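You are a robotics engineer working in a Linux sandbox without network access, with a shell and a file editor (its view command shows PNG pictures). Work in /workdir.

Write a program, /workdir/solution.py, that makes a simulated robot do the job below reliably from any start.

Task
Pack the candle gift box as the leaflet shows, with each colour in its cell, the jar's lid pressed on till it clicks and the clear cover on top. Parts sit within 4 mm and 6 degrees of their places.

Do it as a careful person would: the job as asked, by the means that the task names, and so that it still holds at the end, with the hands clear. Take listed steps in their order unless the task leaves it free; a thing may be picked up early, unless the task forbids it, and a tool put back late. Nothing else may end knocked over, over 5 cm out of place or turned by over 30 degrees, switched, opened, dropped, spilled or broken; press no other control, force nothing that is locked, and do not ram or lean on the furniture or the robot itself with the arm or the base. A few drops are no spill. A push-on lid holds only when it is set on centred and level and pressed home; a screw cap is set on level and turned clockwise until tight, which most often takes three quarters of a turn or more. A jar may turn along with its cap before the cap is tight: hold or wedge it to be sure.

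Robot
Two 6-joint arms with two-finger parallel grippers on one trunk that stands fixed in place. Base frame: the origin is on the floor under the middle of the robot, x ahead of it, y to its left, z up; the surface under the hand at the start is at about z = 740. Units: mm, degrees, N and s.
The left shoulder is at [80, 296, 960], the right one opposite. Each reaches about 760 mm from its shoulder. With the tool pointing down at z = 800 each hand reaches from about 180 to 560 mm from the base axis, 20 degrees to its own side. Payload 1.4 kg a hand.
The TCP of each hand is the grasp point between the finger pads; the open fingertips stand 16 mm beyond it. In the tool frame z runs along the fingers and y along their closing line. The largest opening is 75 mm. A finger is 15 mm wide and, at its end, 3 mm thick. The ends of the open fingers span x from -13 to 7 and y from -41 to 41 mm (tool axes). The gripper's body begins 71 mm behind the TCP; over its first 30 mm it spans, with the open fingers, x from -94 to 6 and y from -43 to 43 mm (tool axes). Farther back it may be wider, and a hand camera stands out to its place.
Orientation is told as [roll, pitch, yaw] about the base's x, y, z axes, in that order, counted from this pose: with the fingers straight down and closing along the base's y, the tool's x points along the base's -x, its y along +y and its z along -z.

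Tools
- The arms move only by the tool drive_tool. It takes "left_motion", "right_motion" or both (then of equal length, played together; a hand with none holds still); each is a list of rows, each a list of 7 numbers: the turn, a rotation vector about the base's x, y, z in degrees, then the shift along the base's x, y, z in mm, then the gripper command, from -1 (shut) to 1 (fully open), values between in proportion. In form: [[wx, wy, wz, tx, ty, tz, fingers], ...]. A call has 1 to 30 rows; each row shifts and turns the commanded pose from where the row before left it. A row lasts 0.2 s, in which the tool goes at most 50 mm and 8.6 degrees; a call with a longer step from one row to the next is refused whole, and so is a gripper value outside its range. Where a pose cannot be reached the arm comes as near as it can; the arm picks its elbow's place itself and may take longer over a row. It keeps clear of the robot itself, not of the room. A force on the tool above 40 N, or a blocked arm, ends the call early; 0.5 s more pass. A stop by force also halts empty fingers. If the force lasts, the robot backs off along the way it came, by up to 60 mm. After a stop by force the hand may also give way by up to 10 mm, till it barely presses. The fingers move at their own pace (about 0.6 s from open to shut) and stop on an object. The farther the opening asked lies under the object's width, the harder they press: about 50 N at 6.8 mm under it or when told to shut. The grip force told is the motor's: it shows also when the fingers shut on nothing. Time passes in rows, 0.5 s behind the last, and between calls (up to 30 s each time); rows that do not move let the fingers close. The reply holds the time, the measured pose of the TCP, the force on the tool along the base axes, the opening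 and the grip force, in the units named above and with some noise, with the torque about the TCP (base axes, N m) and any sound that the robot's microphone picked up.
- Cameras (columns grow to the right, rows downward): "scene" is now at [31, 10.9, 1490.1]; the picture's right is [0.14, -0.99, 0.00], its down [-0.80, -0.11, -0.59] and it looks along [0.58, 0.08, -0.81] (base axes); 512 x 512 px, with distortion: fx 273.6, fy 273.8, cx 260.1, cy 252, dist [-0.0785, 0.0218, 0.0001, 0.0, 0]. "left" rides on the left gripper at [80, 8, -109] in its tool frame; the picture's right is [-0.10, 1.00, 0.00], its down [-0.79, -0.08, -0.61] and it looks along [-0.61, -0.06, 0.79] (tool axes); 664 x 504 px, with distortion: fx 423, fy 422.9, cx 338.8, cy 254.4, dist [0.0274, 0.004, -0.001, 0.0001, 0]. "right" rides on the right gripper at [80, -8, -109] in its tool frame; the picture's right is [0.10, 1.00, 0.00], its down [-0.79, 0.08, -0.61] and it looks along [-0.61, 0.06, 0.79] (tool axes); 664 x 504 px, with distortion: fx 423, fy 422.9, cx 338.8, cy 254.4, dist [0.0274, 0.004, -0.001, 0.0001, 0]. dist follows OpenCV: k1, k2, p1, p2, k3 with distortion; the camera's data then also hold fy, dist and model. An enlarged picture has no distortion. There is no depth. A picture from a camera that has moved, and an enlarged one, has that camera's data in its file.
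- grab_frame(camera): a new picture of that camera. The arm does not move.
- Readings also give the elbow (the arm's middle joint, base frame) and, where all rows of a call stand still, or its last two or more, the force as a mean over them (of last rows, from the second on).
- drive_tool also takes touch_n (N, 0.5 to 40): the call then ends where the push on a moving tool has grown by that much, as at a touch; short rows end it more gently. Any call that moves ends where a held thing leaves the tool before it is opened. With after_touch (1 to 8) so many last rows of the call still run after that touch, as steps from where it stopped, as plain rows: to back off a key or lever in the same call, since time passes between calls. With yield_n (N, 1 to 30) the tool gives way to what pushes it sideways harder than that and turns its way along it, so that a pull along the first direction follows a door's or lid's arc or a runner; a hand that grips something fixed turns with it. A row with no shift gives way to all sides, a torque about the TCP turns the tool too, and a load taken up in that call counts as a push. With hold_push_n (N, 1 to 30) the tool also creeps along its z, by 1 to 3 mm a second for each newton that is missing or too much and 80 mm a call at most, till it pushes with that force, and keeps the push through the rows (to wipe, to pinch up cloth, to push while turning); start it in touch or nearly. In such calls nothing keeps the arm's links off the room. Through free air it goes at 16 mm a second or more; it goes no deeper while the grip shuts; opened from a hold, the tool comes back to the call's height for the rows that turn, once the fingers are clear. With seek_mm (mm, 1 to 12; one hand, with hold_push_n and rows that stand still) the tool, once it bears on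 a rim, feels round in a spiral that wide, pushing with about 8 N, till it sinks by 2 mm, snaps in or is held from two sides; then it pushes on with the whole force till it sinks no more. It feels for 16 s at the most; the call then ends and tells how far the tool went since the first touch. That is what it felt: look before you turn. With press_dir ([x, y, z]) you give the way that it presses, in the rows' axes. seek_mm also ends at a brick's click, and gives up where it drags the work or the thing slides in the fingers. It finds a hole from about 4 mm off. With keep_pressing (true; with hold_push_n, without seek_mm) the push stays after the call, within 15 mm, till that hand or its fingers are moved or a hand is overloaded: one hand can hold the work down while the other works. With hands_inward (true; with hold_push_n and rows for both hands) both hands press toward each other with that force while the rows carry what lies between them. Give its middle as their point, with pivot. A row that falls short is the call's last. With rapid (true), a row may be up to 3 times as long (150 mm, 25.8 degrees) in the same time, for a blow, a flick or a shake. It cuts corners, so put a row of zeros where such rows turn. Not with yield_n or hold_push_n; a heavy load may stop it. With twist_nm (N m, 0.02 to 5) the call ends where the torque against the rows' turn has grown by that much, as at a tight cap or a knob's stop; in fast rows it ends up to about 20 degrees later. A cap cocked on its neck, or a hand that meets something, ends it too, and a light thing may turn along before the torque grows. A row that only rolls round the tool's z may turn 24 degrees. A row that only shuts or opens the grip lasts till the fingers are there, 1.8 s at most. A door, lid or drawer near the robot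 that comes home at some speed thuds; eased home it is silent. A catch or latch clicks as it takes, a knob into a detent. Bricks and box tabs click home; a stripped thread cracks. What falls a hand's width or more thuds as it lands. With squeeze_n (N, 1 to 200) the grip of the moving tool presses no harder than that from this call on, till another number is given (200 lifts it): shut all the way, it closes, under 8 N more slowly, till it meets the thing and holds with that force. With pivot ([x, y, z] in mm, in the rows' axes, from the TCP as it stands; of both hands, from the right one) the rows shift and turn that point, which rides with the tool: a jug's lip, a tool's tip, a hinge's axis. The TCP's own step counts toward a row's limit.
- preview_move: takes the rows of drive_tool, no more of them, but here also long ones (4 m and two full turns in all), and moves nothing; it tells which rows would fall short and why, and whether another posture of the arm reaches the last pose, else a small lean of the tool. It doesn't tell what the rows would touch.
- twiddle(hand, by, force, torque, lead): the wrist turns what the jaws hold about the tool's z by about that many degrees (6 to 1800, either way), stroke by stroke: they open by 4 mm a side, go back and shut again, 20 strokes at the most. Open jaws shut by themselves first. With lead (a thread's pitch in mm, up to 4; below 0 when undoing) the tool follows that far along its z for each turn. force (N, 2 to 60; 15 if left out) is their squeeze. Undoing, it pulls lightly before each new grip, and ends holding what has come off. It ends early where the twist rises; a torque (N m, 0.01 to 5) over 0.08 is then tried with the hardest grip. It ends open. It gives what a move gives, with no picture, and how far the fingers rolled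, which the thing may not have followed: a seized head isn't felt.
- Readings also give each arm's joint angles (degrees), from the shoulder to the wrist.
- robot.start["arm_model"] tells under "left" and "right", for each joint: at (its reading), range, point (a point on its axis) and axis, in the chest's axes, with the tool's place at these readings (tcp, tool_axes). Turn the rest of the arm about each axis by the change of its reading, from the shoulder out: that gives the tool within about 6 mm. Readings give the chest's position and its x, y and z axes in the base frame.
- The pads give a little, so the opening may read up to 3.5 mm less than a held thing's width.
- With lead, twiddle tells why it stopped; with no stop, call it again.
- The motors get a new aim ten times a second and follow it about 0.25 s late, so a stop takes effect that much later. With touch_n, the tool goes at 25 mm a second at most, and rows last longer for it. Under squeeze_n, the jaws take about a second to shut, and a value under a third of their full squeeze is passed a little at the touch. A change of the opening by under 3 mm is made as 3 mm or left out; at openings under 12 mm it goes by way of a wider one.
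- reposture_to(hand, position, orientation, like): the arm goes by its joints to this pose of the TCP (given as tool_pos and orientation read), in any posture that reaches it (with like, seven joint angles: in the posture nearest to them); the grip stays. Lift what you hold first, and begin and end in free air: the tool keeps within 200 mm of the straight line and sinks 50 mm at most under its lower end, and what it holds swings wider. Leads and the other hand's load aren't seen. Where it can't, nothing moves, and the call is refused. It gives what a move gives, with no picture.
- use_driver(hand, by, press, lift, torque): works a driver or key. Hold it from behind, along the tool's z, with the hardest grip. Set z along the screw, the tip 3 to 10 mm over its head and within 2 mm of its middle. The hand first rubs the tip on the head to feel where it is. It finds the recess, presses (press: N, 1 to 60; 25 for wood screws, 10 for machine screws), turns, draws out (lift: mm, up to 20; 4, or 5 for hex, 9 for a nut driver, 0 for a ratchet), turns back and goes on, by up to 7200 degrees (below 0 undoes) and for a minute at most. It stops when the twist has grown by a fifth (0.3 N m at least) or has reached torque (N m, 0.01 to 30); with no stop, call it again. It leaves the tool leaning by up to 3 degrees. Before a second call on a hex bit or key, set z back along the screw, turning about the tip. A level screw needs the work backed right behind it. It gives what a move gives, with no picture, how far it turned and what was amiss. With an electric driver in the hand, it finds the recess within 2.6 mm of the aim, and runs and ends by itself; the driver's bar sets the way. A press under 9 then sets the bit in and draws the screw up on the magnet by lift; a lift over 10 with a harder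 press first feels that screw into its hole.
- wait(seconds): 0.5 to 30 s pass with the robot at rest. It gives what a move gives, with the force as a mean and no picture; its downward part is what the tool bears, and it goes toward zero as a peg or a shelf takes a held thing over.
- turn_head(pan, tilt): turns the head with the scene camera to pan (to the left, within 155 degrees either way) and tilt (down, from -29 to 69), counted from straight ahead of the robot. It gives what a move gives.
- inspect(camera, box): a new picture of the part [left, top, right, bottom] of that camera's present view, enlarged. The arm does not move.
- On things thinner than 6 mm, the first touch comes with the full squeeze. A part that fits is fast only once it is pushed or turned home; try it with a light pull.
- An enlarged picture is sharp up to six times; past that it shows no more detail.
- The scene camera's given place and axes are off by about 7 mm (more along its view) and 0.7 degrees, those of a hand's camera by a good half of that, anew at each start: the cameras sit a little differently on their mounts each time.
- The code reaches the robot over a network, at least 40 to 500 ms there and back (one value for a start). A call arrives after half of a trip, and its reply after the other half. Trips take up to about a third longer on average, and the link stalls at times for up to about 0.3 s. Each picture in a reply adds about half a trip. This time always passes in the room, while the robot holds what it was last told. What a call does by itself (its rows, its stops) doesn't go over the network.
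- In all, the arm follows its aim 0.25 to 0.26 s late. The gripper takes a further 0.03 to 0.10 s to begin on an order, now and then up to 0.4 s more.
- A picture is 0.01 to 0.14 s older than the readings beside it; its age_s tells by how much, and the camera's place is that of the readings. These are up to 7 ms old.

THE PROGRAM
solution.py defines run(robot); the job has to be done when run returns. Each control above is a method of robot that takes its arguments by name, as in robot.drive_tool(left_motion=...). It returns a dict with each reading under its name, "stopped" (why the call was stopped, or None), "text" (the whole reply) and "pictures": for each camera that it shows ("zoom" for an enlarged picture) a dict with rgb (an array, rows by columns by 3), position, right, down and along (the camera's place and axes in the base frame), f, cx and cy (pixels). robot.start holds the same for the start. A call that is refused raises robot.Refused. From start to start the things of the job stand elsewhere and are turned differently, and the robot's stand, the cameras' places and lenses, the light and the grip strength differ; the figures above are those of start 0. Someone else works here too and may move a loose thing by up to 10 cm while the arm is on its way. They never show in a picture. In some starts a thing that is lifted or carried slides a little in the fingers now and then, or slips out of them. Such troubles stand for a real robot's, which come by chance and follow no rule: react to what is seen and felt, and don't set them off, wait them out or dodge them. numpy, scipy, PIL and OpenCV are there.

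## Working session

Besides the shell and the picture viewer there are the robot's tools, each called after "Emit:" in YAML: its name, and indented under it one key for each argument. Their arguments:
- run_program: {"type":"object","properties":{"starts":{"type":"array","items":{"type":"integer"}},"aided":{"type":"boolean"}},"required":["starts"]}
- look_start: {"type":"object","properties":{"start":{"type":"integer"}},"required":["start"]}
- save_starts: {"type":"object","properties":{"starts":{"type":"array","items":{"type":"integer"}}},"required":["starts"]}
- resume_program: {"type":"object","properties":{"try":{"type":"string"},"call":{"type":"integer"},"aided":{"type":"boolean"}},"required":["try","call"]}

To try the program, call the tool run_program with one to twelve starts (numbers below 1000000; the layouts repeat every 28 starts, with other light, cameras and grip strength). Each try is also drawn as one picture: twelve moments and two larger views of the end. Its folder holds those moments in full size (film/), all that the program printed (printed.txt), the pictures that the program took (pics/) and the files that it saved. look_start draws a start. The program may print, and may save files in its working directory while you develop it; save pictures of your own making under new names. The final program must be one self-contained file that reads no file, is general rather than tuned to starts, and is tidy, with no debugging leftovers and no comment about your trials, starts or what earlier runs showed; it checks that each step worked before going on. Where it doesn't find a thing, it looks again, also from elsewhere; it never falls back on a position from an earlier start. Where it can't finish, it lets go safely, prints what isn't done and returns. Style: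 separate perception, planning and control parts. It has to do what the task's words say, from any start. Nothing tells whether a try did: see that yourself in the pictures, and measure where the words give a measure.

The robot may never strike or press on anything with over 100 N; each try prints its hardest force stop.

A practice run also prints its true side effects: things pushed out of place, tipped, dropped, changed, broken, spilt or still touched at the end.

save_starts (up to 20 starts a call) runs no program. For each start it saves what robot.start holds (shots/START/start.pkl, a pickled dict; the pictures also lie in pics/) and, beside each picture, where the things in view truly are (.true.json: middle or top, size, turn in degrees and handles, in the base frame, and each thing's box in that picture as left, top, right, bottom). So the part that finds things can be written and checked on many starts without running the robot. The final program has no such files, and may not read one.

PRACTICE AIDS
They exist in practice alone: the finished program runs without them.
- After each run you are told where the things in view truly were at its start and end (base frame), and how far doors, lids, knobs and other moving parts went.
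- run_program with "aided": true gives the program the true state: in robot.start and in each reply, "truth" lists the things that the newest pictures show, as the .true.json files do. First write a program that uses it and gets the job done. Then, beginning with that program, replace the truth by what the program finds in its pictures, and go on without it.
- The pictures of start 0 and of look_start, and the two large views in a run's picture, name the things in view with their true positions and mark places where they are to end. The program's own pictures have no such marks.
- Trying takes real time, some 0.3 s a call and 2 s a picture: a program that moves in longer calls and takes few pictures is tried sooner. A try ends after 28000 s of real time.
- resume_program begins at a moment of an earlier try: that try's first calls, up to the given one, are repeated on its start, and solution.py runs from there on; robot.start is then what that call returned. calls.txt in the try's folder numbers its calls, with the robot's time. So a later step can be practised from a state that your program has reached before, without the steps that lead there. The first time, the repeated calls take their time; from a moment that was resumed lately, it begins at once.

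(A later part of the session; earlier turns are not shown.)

Emit:
run_program:
  starts: [3]
  aided: true

```text
start 3: the program ran to its end; ended at 3 s after 10 calls; force stops 0; side effects: none; picture: runs/002_start3/film.png
truly, at the start (base frame, mm): short card divider middle [483.0, 195.0, 766.0], turned 0.0 degrees; short card divider middle [483.0, 162.0, 766.0], turned 0.0 degrees; long card divider middle [483.0, 129.0, 766.0], turned 0.0 degrees; long card divider middle [483.0, 96.0, 766.0], turned 0.0 degrees; pink tulip gift candle middle [410.0, -185.0, 776.0], turned -39.0 degrees; pink tulip gift candle middle [275.0, -100.0, 767.0], turned -166.0 degrees; green tulip gift candle middle [280.0, -199.0, 767.0], turned -152.0 degrees; green tulip gift candle middle [349.0, -277.0, 776.0], turned 22.0 degrees; orange tulip gift candle middle [456.0, -418.0, 776.0], turned -90.0 degrees; orange tulip gift candle middle [381.0, -438.0, 776.0], turned -56.0 degrees; blue tulip gift candle middle [277.0, -398.0, 767.0], turned -153.0 degrees; blue tulip gift candle middle [514.0, -305.0, 776.0], turned 112.0 degrees; white jar candle middle [438.0, -261.0, 773.0], turned -90.0 degrees; clear box cover middle [481.0, 360.0, 794.0], turned 157.0 degrees; wooden jar lid middle [542.0, -413.0, 757.0], turned 131.0 degrees
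truly, at the end (base frame, mm): short card divider middle [483.0, 195.0, 766.0], turned 0.0 degrees; short card divider middle [483.0, 162.0, 766.0], turned 0.0 degrees; long card divider middle [483.0, 129.0, 766.0], turned 0.0 degrees; long card divider middle [483.0, 96.0, 766.0], turned 0.0 degrees; pink tulip gift candle middle [410.0, -185.0, 776.0], turned -39.0 degrees; pink tulip gift candle middle [275.0, -100.0, 767.0], turned -166.0 degrees; green tulip gift candle middle [280.0, -199.0, 767.0], turned -152.0 degrees; green tulip gift candle middle [349.0, -277.0, 776.0], turned 22.0 degrees; orange tulip gift candle middle [456.0, -418.0, 776.0], turned -90.0 degrees; orange tulip gift candle middle [381.0, -438.0, 776.0], turned -56.0 degrees; blue tulip gift candle middle [277.0, -398.0, 767.0], turned -153.0 degrees; blue tulip gift candle middle [514.0, -305.0, 776.0], turned 112.0 degrees; white jar candle middle [438.0, -261.0, 773.0], turned -90.0 degrees; clear box cover middle [481.0, 360.0, 794.0], turned 157.0 degrees; wooden jar lid middle [542.0, -413.0, 757.0], turned 131.0 degrees
rray([-0.8698,  0.0044, -0.4933]), 'along': array([ 0.4933, -0.0025, -0.8699]), 'f': 999.1, 'cx': -123.1, 'cy': 243.1, 'age_s': 0.052} None
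dict_keys(['stopped', 'text', 'taken', 'truth', 'pictures'])
taken
[{'name': 'short card divider', 'centre': [483.0, 195.0, 766.0], 'size': [172.0, 3.0, 34.0], 'yaw': 0.0, 'tilt': 0, 'foot_top_z': [749.0, 783.0]}, {'name': 'short card divider', 'centre': [483.0, 162.0, 766.0], 'size': [172.0, 3.0, 34.0], 'yaw': 0.0, 'tilt': 0, 'foot_top_z': [749.0, 783.0]}, {'name': 'long card divider', 'centre': [483.0, 129.0, 766.0], 'size': [184.0, 3.0, 34.0], 'yaw': 0.0, 'tilt': 180, 'foot_top_z': [749.0, 783.0]}, {'name': 'long card divider', 'centre': [483.0, 96.0, 766.0], 'size': [184.0, 3.0, 34.0], 'yaw': 0.0, 'tilt': 180, 'foot_top_z': [749.0, 783.0]}, {'name': 'pink tulip gift candle', 'centre': [410.0, -185.0, 776.0], 'size': [44.0, 44.0, 54.0], 'yaw': -39.0, 'tilt': 0, 'foot_top_z': [749.0, 803.0]}, {'name': 'pink tulip gift candle', 'centre': [275.0, -100.0, 767.0], 'size': [44.0, 44.0, 54.0], 'yaw': -166.0, 'tilt': 0, 'foot_top_z': [740.0, 794.0]}, {'name': 'green tulip gift candle', 'centre': [280.0, -199.0, 767.0], 'size': [44.0, 44.0, 54.0], 'yaw': -152.0, 'tilt': 0, 'foot_top_z': [740.0, 794.0]}, {'name': 'green tulip gift candle', 'centre': [349.0, -277.0, 776.0], 'size': [44.0, 44.0, 54.0], 'yaw': 22.0, 'tilt': 0, 'foot_top_z': [749.0, 803.0]}, {'name': 'orange tulip gift candle', 'centre': [456.0, -418.0, 776.0], 'size': [44.0, 44.0, 54.0], 'yaw': -90.0, 'tilt': 0, 'foot_top_z': [749.0, 803.0]}, {'name': 'orange tulip gift candle', 'centre': [381.0, -438.0, 776.0], 'size': [44.0, 44.0, 54.0], 'yaw': -56.0, 'tilt': 0, 'foot_top_z': [749.0, 803.0]}, {'name': 'blue tulip gift candle', 'centre': [277.0, -398.0, 767.0], 'size': [44.0, 44.0, 54.0], 'yaw': -153.0, 'tilt': 0, 'foot_top_z': [740.0, 794.0]}, {'name': 'blue tulip gift candle', 'centre': [514.0, -305.0, 776.0],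 'size': [44.0, 44.0, 54.0], 'yaw': 112.0, 'tilt': 0, 'foot_top_z': [749.0, 803.0]}, {'name': 'white jar candle', 'centre': [438.0, -261.0, 773.0], 'size': [46.0, 46.0, 48.0], 'yaw': -90.0, 'tilt': 0, 'foot_top_z': [749.0, 797.0]}, {'name': 'clear box cover', 'centre': [481.0, 360.0, 794.0], 'size': [188.0, 200.0, 90.0], 'yaw': 157.0, 'tilt': 0, 'foot_top_z': [749.0, 839.0], 'handles': [[481.0, 360.0, 830.0]]}, {'name': 'wooden jar lid', 'centre': [542.0, -413.0, 757.0], 'size': [46.0, 46.0, 16.0], 'yaw': 131.0, 'tilt': 0, 'foot_top_z': [749.0, 765.0]}]
```

```bash
cd /workdir; ls -R runs | head -50; cut -c1-300 runs/002_start3/printed.txt | head -12; cat runs/002_start3/calls.txt
```

```text
runs:
002_start3

runs/002_start3:
box.png
calls.txt
cover.png
film
film.png
leaf.png
leaf_a.png
leaf_b.png
leaf_c.png
leaf_d.png
parts.png
pics
printed.txt
rack.png
solution.py

runs/002_start3/film:
00_0s.png
01_0s.png
02_0s.png
03_0s.png
04_0s.png
05_0s.png
06_3s.png
07_3s.png
08_3s.png
09_3s.png
10_3s.png
11_3s.png

runs/002_start3/pics:
000_left.json
000_left.png
000_right.json
000_right.png
000_scene.json
000_scene.png
001_zoom.json
001_zoom.png
002_zoom.json
002_zoom.png
003_zoom.json
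003_zoom.png
004_zoom.json
004_zoom.png
005_zoom.json
['Refused', 'start']
leaf (512, 512, 3) {'position': array([ 2.4200e+01, -4.0000e-01,  1.4819e+03]), 'right': array([-0.005, -1.   ,  0.   ]), 'down': array([-0.8698,  0.0044, -0.4933]), 'along': array([ 0.4933, -0.0025, -0.8699]), 'f': 831.0, 'cx': 158.1, 'cy': 572.0, 'age_s': 0.052} None
leaf_a (512, 512, 3) {'position': array([ 2.4200e+01, -4.0000e-01,  1.4819e+03]), 'right': array([-0.005, -1.   ,  0.   ]), 'down': array([-0.8698,  0.0044, -0.4933]), 'along': array([ 0.4933, -0.0025, -0.8699]), 'f': 1626.1, 'cx': 273.7, 'cy': 965.4, 'age_s': 0.026} None
leaf_b (512, 512, 3) {'position': array([ 2.4200e+01, -4.0000e-01,  1.4819e+03]), 'right': array([-0.005, -1.   ,  0.   ]), 'down': array([-0.8698,  0.0044, -0.4933]), 'along': array([ 0.4933, -0.0025, -0.8699]), 'f': 1600.5, 'cx': -132.0, 'cy': 958.2, 'age_s': 0.043} None
leaf_c (512, 512, 3) {'position': array([ 2.4200e+01, -4.0000e-01,  1.4819e+03]), 'right': array([-0.005, -1.   ,  0.   ]), 'down': array([-0.8698,  0.0044, -0.4933]), 'along': array([ 0.4933, -0.0025, -0.8699]), 'f': 1641.0, 'cx': 273.9, 'cy': 711.5, 'age_s': 0.047} None
leaf_d (512, 512, 3) {'position': array([ 2.4200e+01, -4.0000e-01,  1.4819e+03]), 'right': array([-0.005, -1.   ,  0.   ]), 'down': array([-0.8698,  0.0044, -0.4933]), 'along': array([ 0.4933, -0.0025, -0.8699]), 'f': 1616.8, 'cx': -132.7, 'cy': 707.7, 'age_s': 0.044} None
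box (512, 512, 3) {'position': array([ 2.4200e+01, -4.0000e-01,  1.4819e+03]), 'right': array([-0.005, -1.   ,  0.   ]), 'down': array([-0.8698,  0.0044, -0.4933]), 'along': array([ 0.4933, -0.0025, -0.8699]), 'f': 1652.5, 'cx': 171.2, 'cy': 355.2, 'age_s': 0.021} None
rack (512, 512, 3) {'position': array([ 2.4200e+01, -4.0000e-01,  1.4819e+03]), 'right': array([-0.005, -1.   ,  0.   ]), 'down': array([-0.8698,  0.0044, -0.4933]), 'along': array([ 0.4933, -0.0025, -0.8699]), 'f': 1641.0, 'cx': 546.1, 'cy': 354.8, 'age_s': 0.048} None
cover (512, 512, 3) {'position': array([ 2.4200e+01, -4.0000e-01,  1.4819e+03]), 'right': array([-0.005, -1.   ,  0.   ]), 'down': array([-0.8698,  0.0044, -0.4933]), 'along': array([ 0.4933, -0.0025, -0.8699]), 'f': 1243.7, 'cx': 820.3, 'cy': 346.1, 'age_s': 0.042} None
parts (512, 512, 3) {'position': array([ 2.4200e+01, -4.0000e-01,  1.4819e+03]), 'right': array([-0.005, -1.   ,  0.   ]), 'down': array([-0.8698,  0.0044, -0.4933]), 'along': array([ 0.4933, -0.0025, -0.8699]), 'f': 999.1, 'cx': -123.1, 'cy': 243.1, 'age_s': 0.052} None
dict_keys(['stopped', 'text', 'taken', 'truth', 'pictures'])
taken
1 0.1 s inspect
2 0.4 s inspect
3 0.8 s inspect
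4 1.2 s inspect
5 1.5 s inspect
6 1.8 s inspect
7 2.2 s inspect
8 2.5 s inspect
9 2.9 s inspect
10 3.2 s grab_frame
```

```bash
cd /workdir; cat > mont.py <<'E'
import sys
from PIL import Image
def mont(files,out,cols=2,size=None):
    ims=[Image.open(f).convert('RGB') if isinstance(f,str) else f for f in files]
    if size: ims=[i.resize((size,int(i.height*size/i.width)),Image.LANCZOS) for i in ims]
    w=max(i.width for i in ims);h=max(i.height for i in ims)
    rows=(len(ims)+cols-1)//cols
    W=Image.new('RGB',(w*cols,h*rows))
    for k,i in enumerate(ims): W.paste(i,((k%cols)*w,(k//cols)*h))
    W.save(out)
if __name__=='__main__':
    mont(sys.argv[4:],sys.argv[1],int(sys.argv[2]),int(sys.argv[3]) or None)
E
R=runs/002_start3; python3 mont.py /tmp/m.png 2 0 $R/leaf_a.png $R/leaf_b.png $R/leaf_c.png $R/leaf_d.png; python3 mont.py /tmp/m2.png 2 0 $R/box.png $R/rack.png $R/cover.png $R/parts.png
```

```text
(no output)
```

View /tmp/m.png

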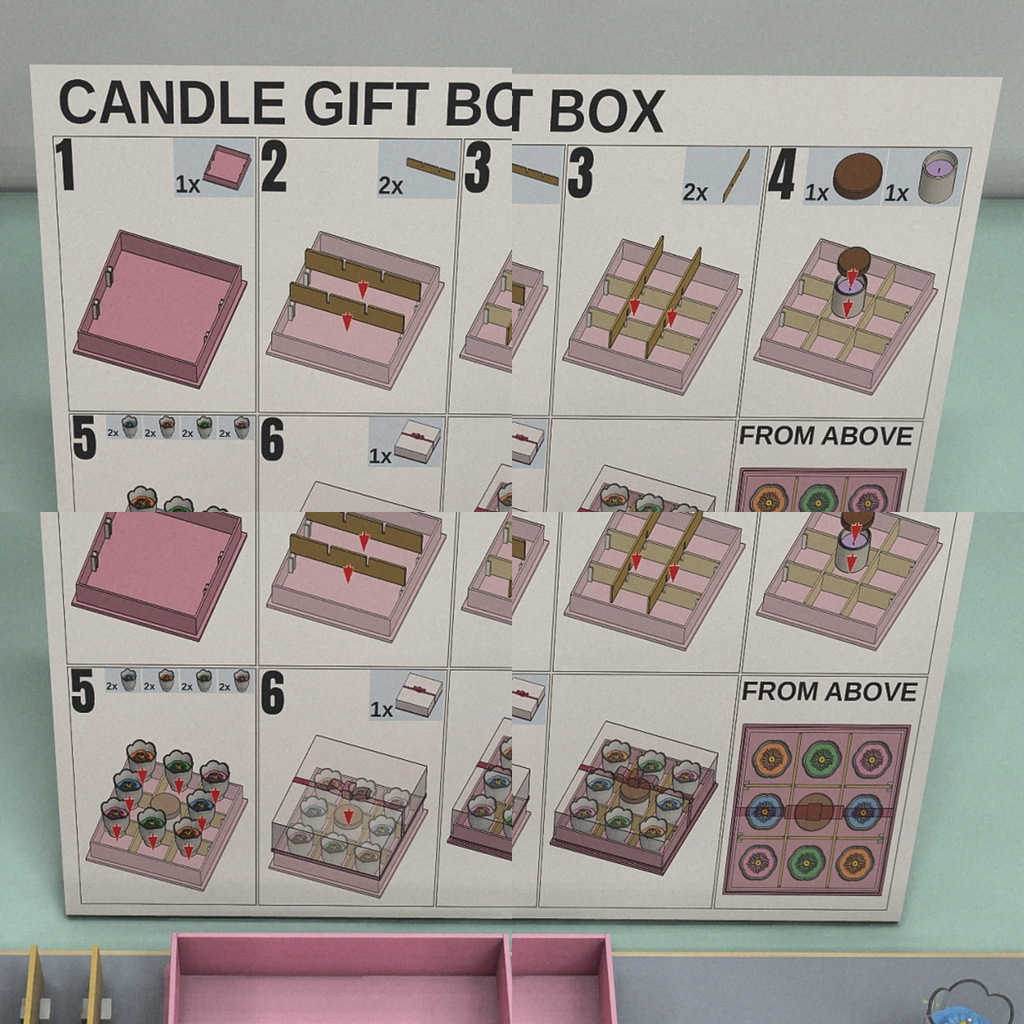

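View /tmp/m2.png

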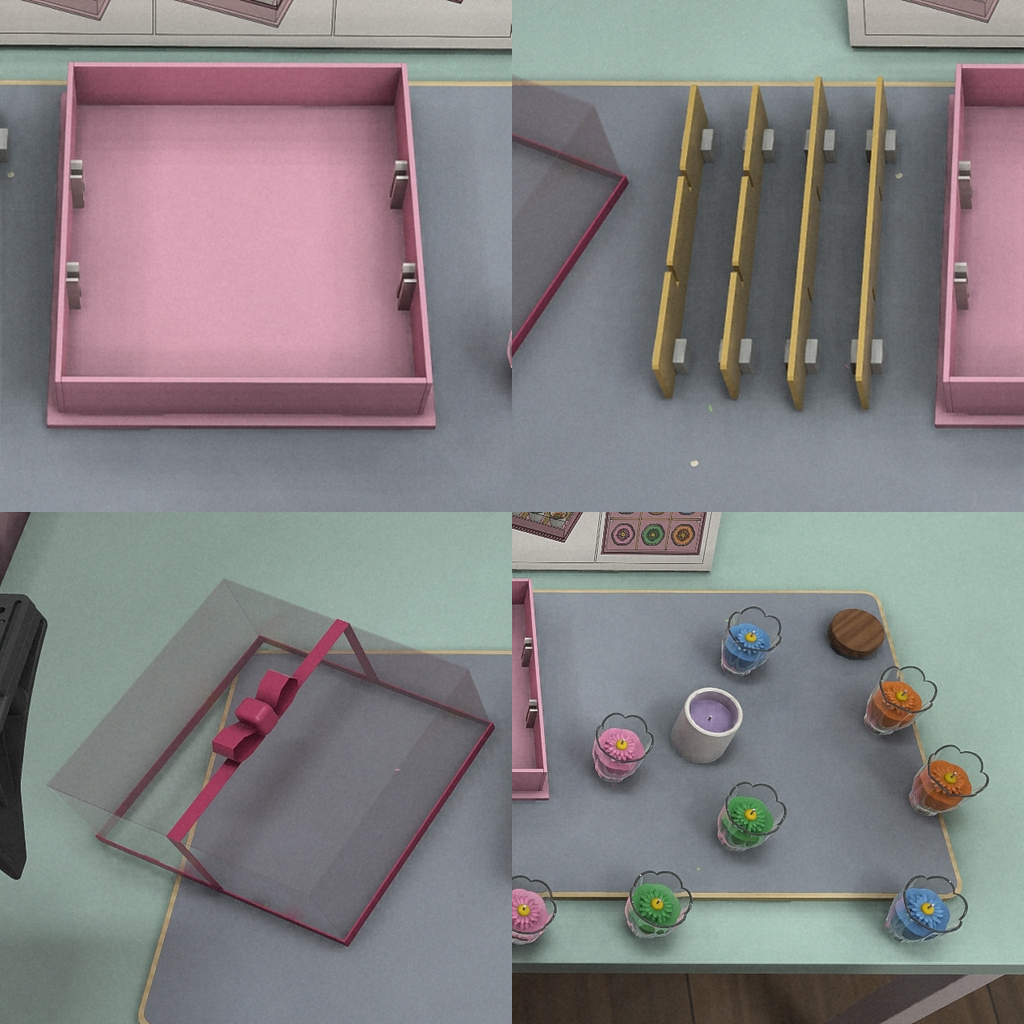

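```bash
cd /workdir
cat > solution.py <<'E'
import numpy as np, pickle, time
from PIL import Image
from scipy.spatial.transform import Rotation as Ro
R0=np.diag([-1.,1,-1])
def rot(o): return Ro.from_euler('xyz',o,degrees=True).as_matrix()@R0
LOG=[]
def run(robot):
    st=robot.start
    cmd={h:[np.array(st[h+'_tool_pos']),rot(st[h+'_orientation'])] for h in('left','right')}
    def show(r,h):
        print(r['clock'],r['stopped'],'cmd',cmd[h][0].round(1),'pos',r[h+'_tool_pos'],r[h+'_orientation'],r[h+'_contact_force'],r[h+'_grip_width'],r[h+'_joint angles'],list(r['pictures']))
    def go(h,p,o,g=1,step=35,still=0):
        p=np.array(p,float);R=rot(o)
        d=p-cmd[h][0];w=Ro.from_matrix(R@cmd[h][1].T).as_rotvec(degrees=True)
        n=int(max(1,np.ceil(np.linalg.norm(d)/step),np.ceil(np.linalg.norm(w)/7)))
        rows=[[*(w/n),*(d/n),g]]*n+[[0,0,0,0,0,0,g]]*still
        t=time.time()
        r=robot.drive_tool(**{h+'_motion':[list(map(float,x)) for x in rows]})
        cmd[h]=[p,R];show(r,h);return r
    def snap(name,cam,box=None):
        r=robot.grab_frame(camera=cam) if box is None else robot.inspect(camera=cam,box=box)
        p=list(r['pictures'].values())[0]
        Image.fromarray(p['rgb']).save(name+'.png')
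        pickle.dump(p,open(name+'.pkl','wb'))
    bx,by=483,-35
    r=go('left',[bx-30,by,900],[0,0,0]); print(r['text'])
    r=robot.wait(seconds=1);show(r,'left')
    snap('l1','left')
    snap('s1','scene',[200,160,330,290])
    go('left',[bx-30,by,900],[0,0,0])
    for i in range(4): go('left',[bx-30+i+1,by,900],[0,0,0])
    for i in range(4): go('left',[bx-26-i-1,by,900],[0,0,0])
    for i in range(4): go('left',[bx-30,by+i+1,900],[0,0,0])
    for i in range(4): go('left',[bx-30,by+4,900+i+1],[0,0,0])
    go('left',[bx+40,by,900],[0,0,0],still=3); snap('l2','left')
    go('left',[bx,by,830],[0,0,0],still=3); snap('l3','left')
    go('left',[bx,by,860],[0,0,-90],still=3); snap('l4','left')
    go('left',[bx,by-40,830],[0,0,-90],still=3); snap('l5','left')
    go('left',[bx,by-40,830],[0,0,-90],g=-1,still=5); snap('l6','left')
    snap('s2','scene')
    go('left',[bx,by+180,860],[0,0,0],still=3); snap('l7','left')
    go('left',[bx,by+180,860],[0,0,-90],still=3); snap('l8','left')
E
```

```text
(no output)
```

Emit:
run_program:
  starts: [3]

```text
start 3: the program ran to its end; ended at 40 s after 36 calls; force stops 0; side effects: none; picture: runs/003_start3/film.png
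truly, at the start (base frame, mm): short card divider middle [483.0, 195.0, 766.0], turned 0.0 degrees; short card divider middle [483.0, 162.0, 766.0], turned 0.0 degrees; long card divider middle [483.0, 129.0, 766.0], turned 0.0 degrees; long card divider middle [483.0, 96.0, 766.0], turned 0.0 degrees; pink tulip gift candle middle [410.0, -185.0, 776.0], turned -39.0 degrees; pink tulip gift candle middle [275.0, -100.0, 767.0], turned -166.0 degrees; green tulip gift candle middle [280.0, -199.0, 767.0], turned -152.0 degrees; green tulip gift candle middle [349.0, -277.0, 776.0], turned 22.0 degrees; orange tulip gift candle middle [456.0, -418.0, 776.0], turned -90.0 degrees; orange tulip gift candle middle [381.0, -438.0, 776.0], turned -56.0 degrees; blue tulip gift candle middle [277.0, -398.0, 767.0], turned -153.0 degrees; blue tulip gift candle middle [514.0, -305.0, 776.0], turned 112.0 degrees; white jar candle middle [438.0, -261.0, 773.0], turned -90.0 degrees; clear box cover middle [481.0, 360.0, 794.0], turned 157.0 degrees; wooden jar lid middle [542.0, -413.0, 757.0], turned 131.0 degrees
truly, at the end (base frame, mm): short card divider middle [483.0, 195.0, 766.0], turned 0.0 degrees; short card divider middle [483.0, 162.0, 766.0], turned 0.0 degrees; long card divider middle [483.0, 129.0, 766.0], turned 0.0 degrees; long card divider middle [483.0, 96.0, 766.0], turned 0.0 degrees; pink tulip gift candle middle [410.0, -185.0, 776.0], turned -39.0 degrees; pink tulip gift candle middle [275.0, -100.0, 767.0], turned -166.0 degrees; green tulip gift candle middle [280.0, -199.0, 767.0], turned -152.0 degrees; green tulip gift candle middle [349.0, -277.0, 776.0], turned 22.0 degrees; orange tulip gift candle middle [456.0, -418.0, 776.0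], turned -90.0 degrees; orange tulip gift candle middle [381.0, -438.0, 776.0], turned -56.0 degrees; blue tulip gift candle middle [277.0, -398.0, 767.0], turned -153.0 degrees; blue tulip gift candle middle [514.0, -305.0, 776.0], turned 112.0 degrees; white jar candle middle [438.0, -261.0, 773.0], turned -90.0 degrees; clear box cover middle [481.0, 360.0, 794.0], turned 157.0 degrees; wooden jar lid middle [542.0, -413.0, 757.0], turned 131.0 degrees; gift box board middle [448.0, -10.0, 751.0], turned -90.0 degrees
.1, -0.7, -0.1] [-1.0, 0.2, -0.4] 75.0 [32.7, 56.7, 0.0, 34.2, 87.9, 89.4, 32.5] []
12.1 None cmd [454. -35. 900.] pos [429.0, 33.0, 920.0] [-1.1, -0.7, -0.2] [-1.8, 1.3, 0.3] 75.0 [32.7, 56.9, 0.0, 34.0, 88.0, 89.4, 32.5] []
12.9 None cmd [453. -35. 900.] pos [428.6, 33.0, 919.8] [-1.1, -0.7, -0.2] [0.8, -0.8, 1.1] 75.0 [32.7, 56.5, 0.0, 34.6, 87.7, 89.4, 32.5] []
13.7 None cmd [453. -34. 900.] pos [426.9, 34.0, 918.1] [-0.9, -0.3, -0.2] [2.0, -1.8, 1.6] 75.0 [32.7, 56.3, 0.0, 35.4, 87.5, 89.4, 32.5] []
14.6 None cmd [453. -33. 900.] pos [427.1, 34.6, 917.3] [-0.8, -0.3, -0.1] [3.7, -2.3, 1.6] 75.0 [32.6, 56.3, 0.0, 35.7, 87.4, 89.4, 32.5] []
15.4 None cmd [453. -32. 900.] pos [427.0, 35.6, 916.4] [-0.7, -0.1, -0.1] [2.3, -1.4, 2.3] 75.0 [32.6, 56.2, 0.0, 36.1, 87.2, 89.4, 32.5] []
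16.2 None cmd [453. -31. 900.] pos [427.1, 35.7, 916.3] [-0.7, -0.1, -0.1] [3.0, -2.2, 0.5] 75.0 [32.6, 56.3, 0.0, 36.1, 87.2, 89.4, 32.5] []
17.0 None cmd [453. -31. 901.] pos [427.1, 35.8, 916.3] [-0.7, -0.1, 0.0] [2.5, -1.9, 2.7] 75.0 [32.6, 56.3, 0.0, 36.1, 87.2, 89.4, 32.5] []
17.8 None cmd [453. -31. 902.] pos [427.3, 35.7, 916.4] [-0.7, -0.1, 0.0] [-0.4, -0.4, 0.3] 75.0 [32.6, 56.4, 0.0, 35.7, 87.4, 89.4, 32.5] []
18.6 None cmd [453. -31. 903.] pos [427.4, 35.8, 916.4] [-0.7, 0.0, 0.0] [0.5, -1.2, -0.4] 75.0 [32.5, 56.4, 0.0, 35.7, 87.4, 89.4, 32.5] []
19.4 None cmd [453. -31. 904.] pos [427.4, 35.8, 916.4] [-0.7, 0.0, 0.0] [-0.4, 0.0, -1.1] 75.0 [32.5, 56.4, 0.0, 35.7, 87.4, 89.4, 32.5] []
20.2 None cmd [523. -35. 900.] pos [427.5, 35.8, 916.4] [-0.7, 0.0, 0.0] [-1.1, 0.5, 0.0] 75.0 [32.5, 56.5, 0.0, 35.5, 87.5, 89.4, 32.5] []
22.4 None cmd [483. -35. 830.] pos [381.8, 44.0, 833.3] [0.9, 2.3, -0.1] [2.0, -1.6, -1.9] 75.0 [34.8, 47.2, 0.0, 72.2, 63.1, 89.4, 34.6] []
26.6 None cmd [483. -35. 860.] pos [391.3, 37.6, 865.4] [-0.9, 0.0, -89.1] [5.3, -4.4, 0.0] 75.0 [42.5, 44.7, 0.0, 68.6, 67.4, 89.4, -46.6] []
28.6 None cmd [483. -75. 830.] pos [386.3, 1.8, 848.6] [-0.6, -0.3, -90.3] [-3.8, 4.4, -1.2] 75.0 [46.2, 50.6, 0.0, 61.9, 67.7, 89.4, -44.2] []
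31.2 None cmd [483. -75. 830.] pos [387.0, 1.2, 848.7] [-0.4, -0.5, -90.2] [-1.3, 2.2, 0.6] 0.0 [46.1, 50.6, 0.0, 62.0, 67.4, 89.4, -44.1] []
35.8 None cmd [483. 145. 860.] pos [388.4, 217.2, 871.6] [-0.1, 0.9, -0.5] [2.4, -1.7, -0.2] 74.8 [12.4, 28.4, 0.0, 94.0, 58.4, 89.7, 12.0] []
40.0 None cmd [483. 145. 860.] pos [388.7, 220.4, 870.5] [-1.2, 0.1, -89.0] [4.9, -1.8, -0.2] 74.8 [20.4, 22.8, 0.0, 102.5, 55.9, 89.7, -68.6] []
```

```bash
cd /workdir; R=runs/003_start3; head -32 $R/printed.txt | cut -c1-400; python3 mont.py /tmp/m.png 2 0 $R/l1.png $R/l3.png $R/l5.png $R/l6.png $R/l7.png $R/l8.png
```

```text
3.0 None cmd [453. -35. 900.] pos [430.9, 31.6, 918.7] [-1.5, -1.3, -0.7] [-3.9, 2.9, -2.2] 75.0 [32.7, 56.5, 0.0, 34.7, 86.8, 89.4, 32.0] []
clock: 3.0
left_tool_pos: [430.9, 31.6, 918.7]
left_orientation: [-1.5, -1.3, -0.7]
left_contact_force: [-3.9, 2.9, -2.2]
left_wrist_torque: [-0.01, -0.06, -0.05]
left_grip_width: 75.0
left_gripper_force: 0.1
left_joint angles: [32.7, 56.5, 0.0, 34.7, 86.8, 89.4, 32.0]
left_elbow: [262.1, 170.1, 1106.0]
left hand out of reach, approached as far as the arm can: row 12 (row 12: joint 4 at its end (1 is at the shoulder); short by 7.0 mm and 0.0 degrees)
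right_tool_pos: [218.8, -509.7, 964.8]
right_orientation: [-0.2, 0.1, -0.6]
right_contact_force: [-0.4, 0.1, 0.3]
right_wrist_torque: [0.02, 0.0, 0.01]
right_grip_width: 75.0
right_gripper_force: 0.0
right_joint angles: [-45.9, 4.3, 0.0, 103.6, 72.0, 90.2, -45.3]
right_elbow: [88.0, -328.9, 1223.0]
left joints allow a turn about the tool's z of: [0.0, -80.0]
chest position: [0.0, 0.1, 960.1]
chest axes: [[1.0, 0.0, 0.0], [0.0, 1.0, 0.0], [0.0, 0.0, 1.0]]
head pan, tilt: [-0.3, 60.4]
4.6 None cmd [453. -35. 900.] pos [428.0, 32.4, 921.4] [-1.3, -0.9, -0.3] [1.9, -0.4, 2.4] 75.0 [32.8, 56.3, 0.0, 34.7, 87.6, 89.4, 32.5] []
6.2 None cmd [453. -35. 900.] pos [427.9, 32.4, 921.3] [-1.2, -0.8, -0.3] [1.6, -0.5, 1.7] 75.0 [32.8, 56.3, 0.0, 34.8, 87.6, 89.4, 32.5] []
7.0 None cmd [454. -35. 900.] pos [428.5, 32.7, 921.3] [-1.2, -0.8, -0.2] [-2.1, 0.0, 1.2] 75.0 [32.7, 56.5, 0.0, 34.4, 87.8, 89.4, 32.5] []
7.8 None cmd [455. -35. 900.] pos [428.8, 32.9, 921.3] [-1.2, -0.8, -0.2] [-1.9, 1.9, 0.5] 75.0 [32.7, 56.6, 0.0, 34.2, 87.9, 89.4, 32.5] []
8.8 None cmd [456. -35. 900.] pos [429.2, 32.9, 920.5] [-1.1, -0.7, -0.2] [-5.1, 4.2, -1.3] 75.0 [32.7, 57.0, 0.0, 33.7, 88.2, 89.4, 32.5] []
9.7 None cmd [457. -35. 900.] pos [429.4, 33.3, 920.2] [-1.1, -0.7, -0.1] [-4.9, 2.6, -0.5] 75.0 [32.7, 56.9, 0.0, 33.8, 88.1, 89.4, 32.5] []
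10.5 None cmd [456. -35. 900.] pos [429.4, 33.3, 920.1] [-1.1, -0.7, -0.1] [-3.6, 3.8, -1.1] 75.0 [32.7, 57.0, 0.0, 33.8, 88.1, 89.4, 32.5] []
11.3 None cmd [455. -35. 900.] pos [429.1, 33.4, 920.0] [-1.1, -0.7, -0.1] [-1.0, 0.2, -0.4] 75.0 [32.7, 56.7, 0.0, 34.2, 87.9, 89.4, 32.5] []
12.1 None cmd [454. -35. 900.] pos [429.0, 33.0, 920.0] [-1.1, -0.7, -0.2] [-1.8, 1.3, 0.3] 75.0 [32.7, 56.9, 0.0, 34.0, 88.0, 89.4, 32.5] []
```

View /tmp/m.png

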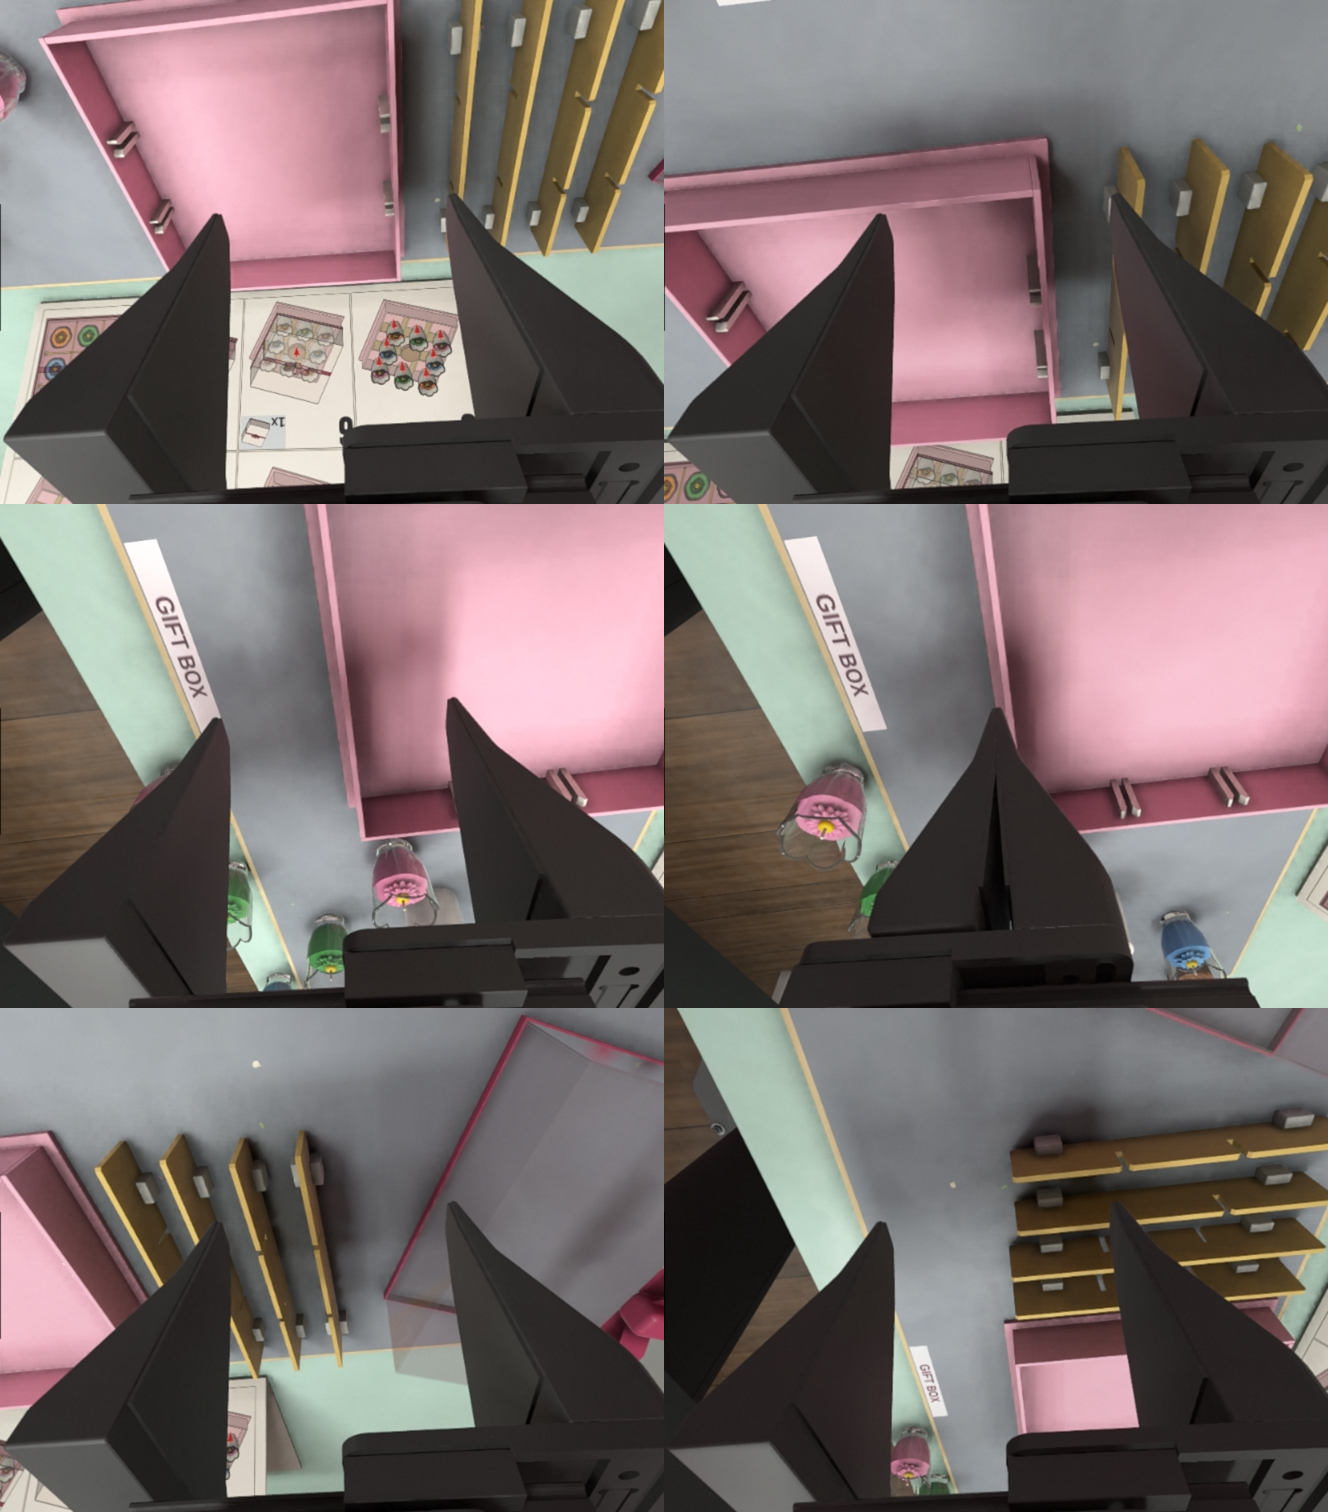

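```bash
cd /workdir; mkdir -p src; cat > /tmp/k.py <<'E'
import pickle,numpy as np
from scipy.spatial.transform import Rotation as Ro
for s in (0,3,7,12):
  st=pickle.load(open(f'shots/{s}/start.pkl','rb'))
  for h in('left','right'):
    m=st['arm_model'][h];P=np.array(m['point']);A=np.array(m['axis']);q=m['at'];T=np.array(m['tool_axes']);t=np.array(m['tcp'])
    d=t-P[6]
    # J5 centre
    z=A[6]; 
    M=np.array([A[5],-z]).T; ab=np.linalg.lstsq(M,P[6]-P[5],rcond=None)[0]; c=P[5]+ab[0]*A[5]
    print(s,h,'r0',np.hypot(*(P[1]-P[0])[:2]).round(2),'L1',np.linalg.norm(P[3]-P[1]).round(2),'L2',np.linalg.norm(P[4]-P[3]).round(2),
      'a2',(np.degrees(np.arctan2(np.hypot(*(P[4]-P[3])[:2]),(P[4]-P[3])[2]))-q[1]-q[3]).round(2),'L3',np.linalg.norm(c-P[4]).round(2),'tcp',(T@(t-c)).round(2),(T.T@(t-c)).round(2),P[0],st['chest position'])
    p=st['pictures'][h]; R=Ro.from_euler('xyz',st[h+'_orientation'],degrees=True).as_matrix()@np.diag([-1.,1,-1])
    print('    cam',(R.T@(p['position']-st[h+'_tool_pos'])).round(1),(R.T@p['right']).round(4),(R.T@p['along']).round(4),p['f'],p['cx'],p['cy'],p['dist'], np.abs(R-T.T).max().round(4))
E
python3 /tmp/k.py; python3 -c "import cv2,scipy,numpy;print(cv2.__version__,scipy.__version__,numpy.__version__)"; python3 -c "import matplotlib;print(matplotlib.__version__)"; python3 -c "import numba"; which gcc
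```

```text
0 left r0 20.03 L1 264.01 L2 252.28 a2 -13.76 L3 73.95 tcp [4.3950e+01 6.0000e-02 1.6637e+02] [4.5580e+01 6.0000e-02 1.6594e+02] [ 60.  300.  -40.9] [-0.1, -0.1, 960.0]
    cam [  80.3    7.2 -109.5] [-0.0981  0.9952  0.0014] [-0.6098 -0.0612  0.7901] 423.0 338.8 254.4 [ 0.0274  0.004  -0.001   0.0001  0.    ] 0.0008
0 right r0 20.04 L1 263.95 L2 252.27 a2 -13.76 L3 73.97 tcp [ 4.396e+01 -3.000e-02  1.663e+02] [ 4.962e+01 -7.000e-02  1.647e+02] [  60.  -300.   -40.9] [-0.1, -0.1, 960.0]
    cam [  80.    -6.9 -109.4] [9.670e-02 9.954e-01 4.000e-04] [-0.6099  0.0591  0.7902] 423.0 338.8 254.4 [ 0.0274  0.004  -0.001   0.0001  0.    ] 0.0008
3 left r0 20.04 L1 263.98 L2 252.26 a2 -13.76 L3 73.97 tcp [4.3970e+01 5.0000e-02 1.6631e+02] [4.5300e+01 5.0000e-02 1.6595e+02] [ 60.  300.  -40.9] [0.0, 0.1, 960.1]
    cam [  80.2    8.3 -109.4] [-9.490e-02  9.955e-01 -1.000e-04] [-0.6092 -0.0581  0.7909] 423.0 338.8 254.4 [ 0.0274  0.004  -0.001   0.0001  0.    ] 0.0008
3 right r0 19.94 L1 264.05 L2 252.27 a2 -13.75 L3 73.99 tcp [ 43.93   0.   166.35] [ 44.22   0.   166.27] [  60.  -300.   -40.9] [0.0, 0.1, 960.1]
    cam [  79.9   -8.2 -109. ] [ 0.0984  0.9951 -0.    ] [-0.6102  0.0604  0.79  ] 423.0 338.8 254.4 [ 0.0274  0.004  -0.001   0.0001  0.    ] 0.0009
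7 left r0 20.04 L1 263.99 L2 252.2 a2 -13.76 L3 73.97 tcp [ 4.4020e+01 -1.0000e-02  1.6631e+02] [4.7570e+01 3.0000e-02 1.6533e+02] [ 60.  300.  -40.9] [0.1, -0.0, 960.1]
    cam [  79.6    8.3 -109.3] [-9.700e-02  9.953e-01  9.000e-04] [-0.6102 -0.0601  0.79  ] 423.0 338.8 254.4 [ 0.0274  0.004  -0.001   0.0001  0.    ] 0.0006
7 right r0 20.02 L1 264.01 L2 252.28 a2 -13.77 L3 74.01 tcp [4.4060e+01 1.0000e-02 1.6638e+02] [4.4630e+01 1.0000e-02 1.6623e+02] [  60.  -300.   -40.9] [0.1, -0.0, 960.1]
    cam [  80.5   -8.6 -108.9] [9.810e-02 9.952e-01 8.000e-04] [-0.61    0.0596  0.7902] 423.0 338.8 254.4 [ 0.0274  0.004  -0.001   0.0001  0.    ] 0.0006
12 left r0 19.98 L1 263.99 L2 252.19 a2 -13.76 L3 74.0 tcp [ 4.4020e+01 -4.0000e-02  1.6629e+02] [ 5.1050e+01 -1.0000e-02  1.6427e+02] [ 60.  300.  -40.9] [0.2, 0.1, 959.8]
    cam [  79.3    7.5 -109.5] [-9.870e-02  9.951e-01 -3.000e-04] [-0.6091 -0.0601  0.7908] 423.0 338.8 254.4 [ 0.0274  0.004  -0.001   0.0001  0.    ] 0.0003
12 right r0 19.96 L1 264.0 L2 252.21 a2 -13.76 L3 73.9 tcp [ 4.4030e+01 -7.0000e-02  1.6632e+02] [ 4.4200e+01 -7.0000e-02  1.6628e+02] [  60.  -300.   -40.9] [0.2, 0.1, 959.8]
    cam [  80.8   -7.6 -109.3] [9.570e-02 9.954e-01 5.000e-04] [-0.6089  0.0582  0.7911] 423.0 338.8 254.4 [ 0.0274  0.004  -0.001   0.0001  0.    ] 0.0008
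4.12.0 1.16.1 2.3.5Traceback (most recent call last):
  File "<string>", line 1, in <module>
    import matplotlib;print(matplotlib.__version__)
    ^^^^^^^^^^^^^^^^^
ModuleNotFoundError: No module named 'matplotlib'
Traceback (most recent call last):
  File "<string>", line 1, in <module>
    import numba
ModuleNotFoundError: No module named 'numba'
which: no gcc in (/usr/local/sbin:/usr/local/bin:/usr/sbin:/usr/bin:/sbin:/bin)
```

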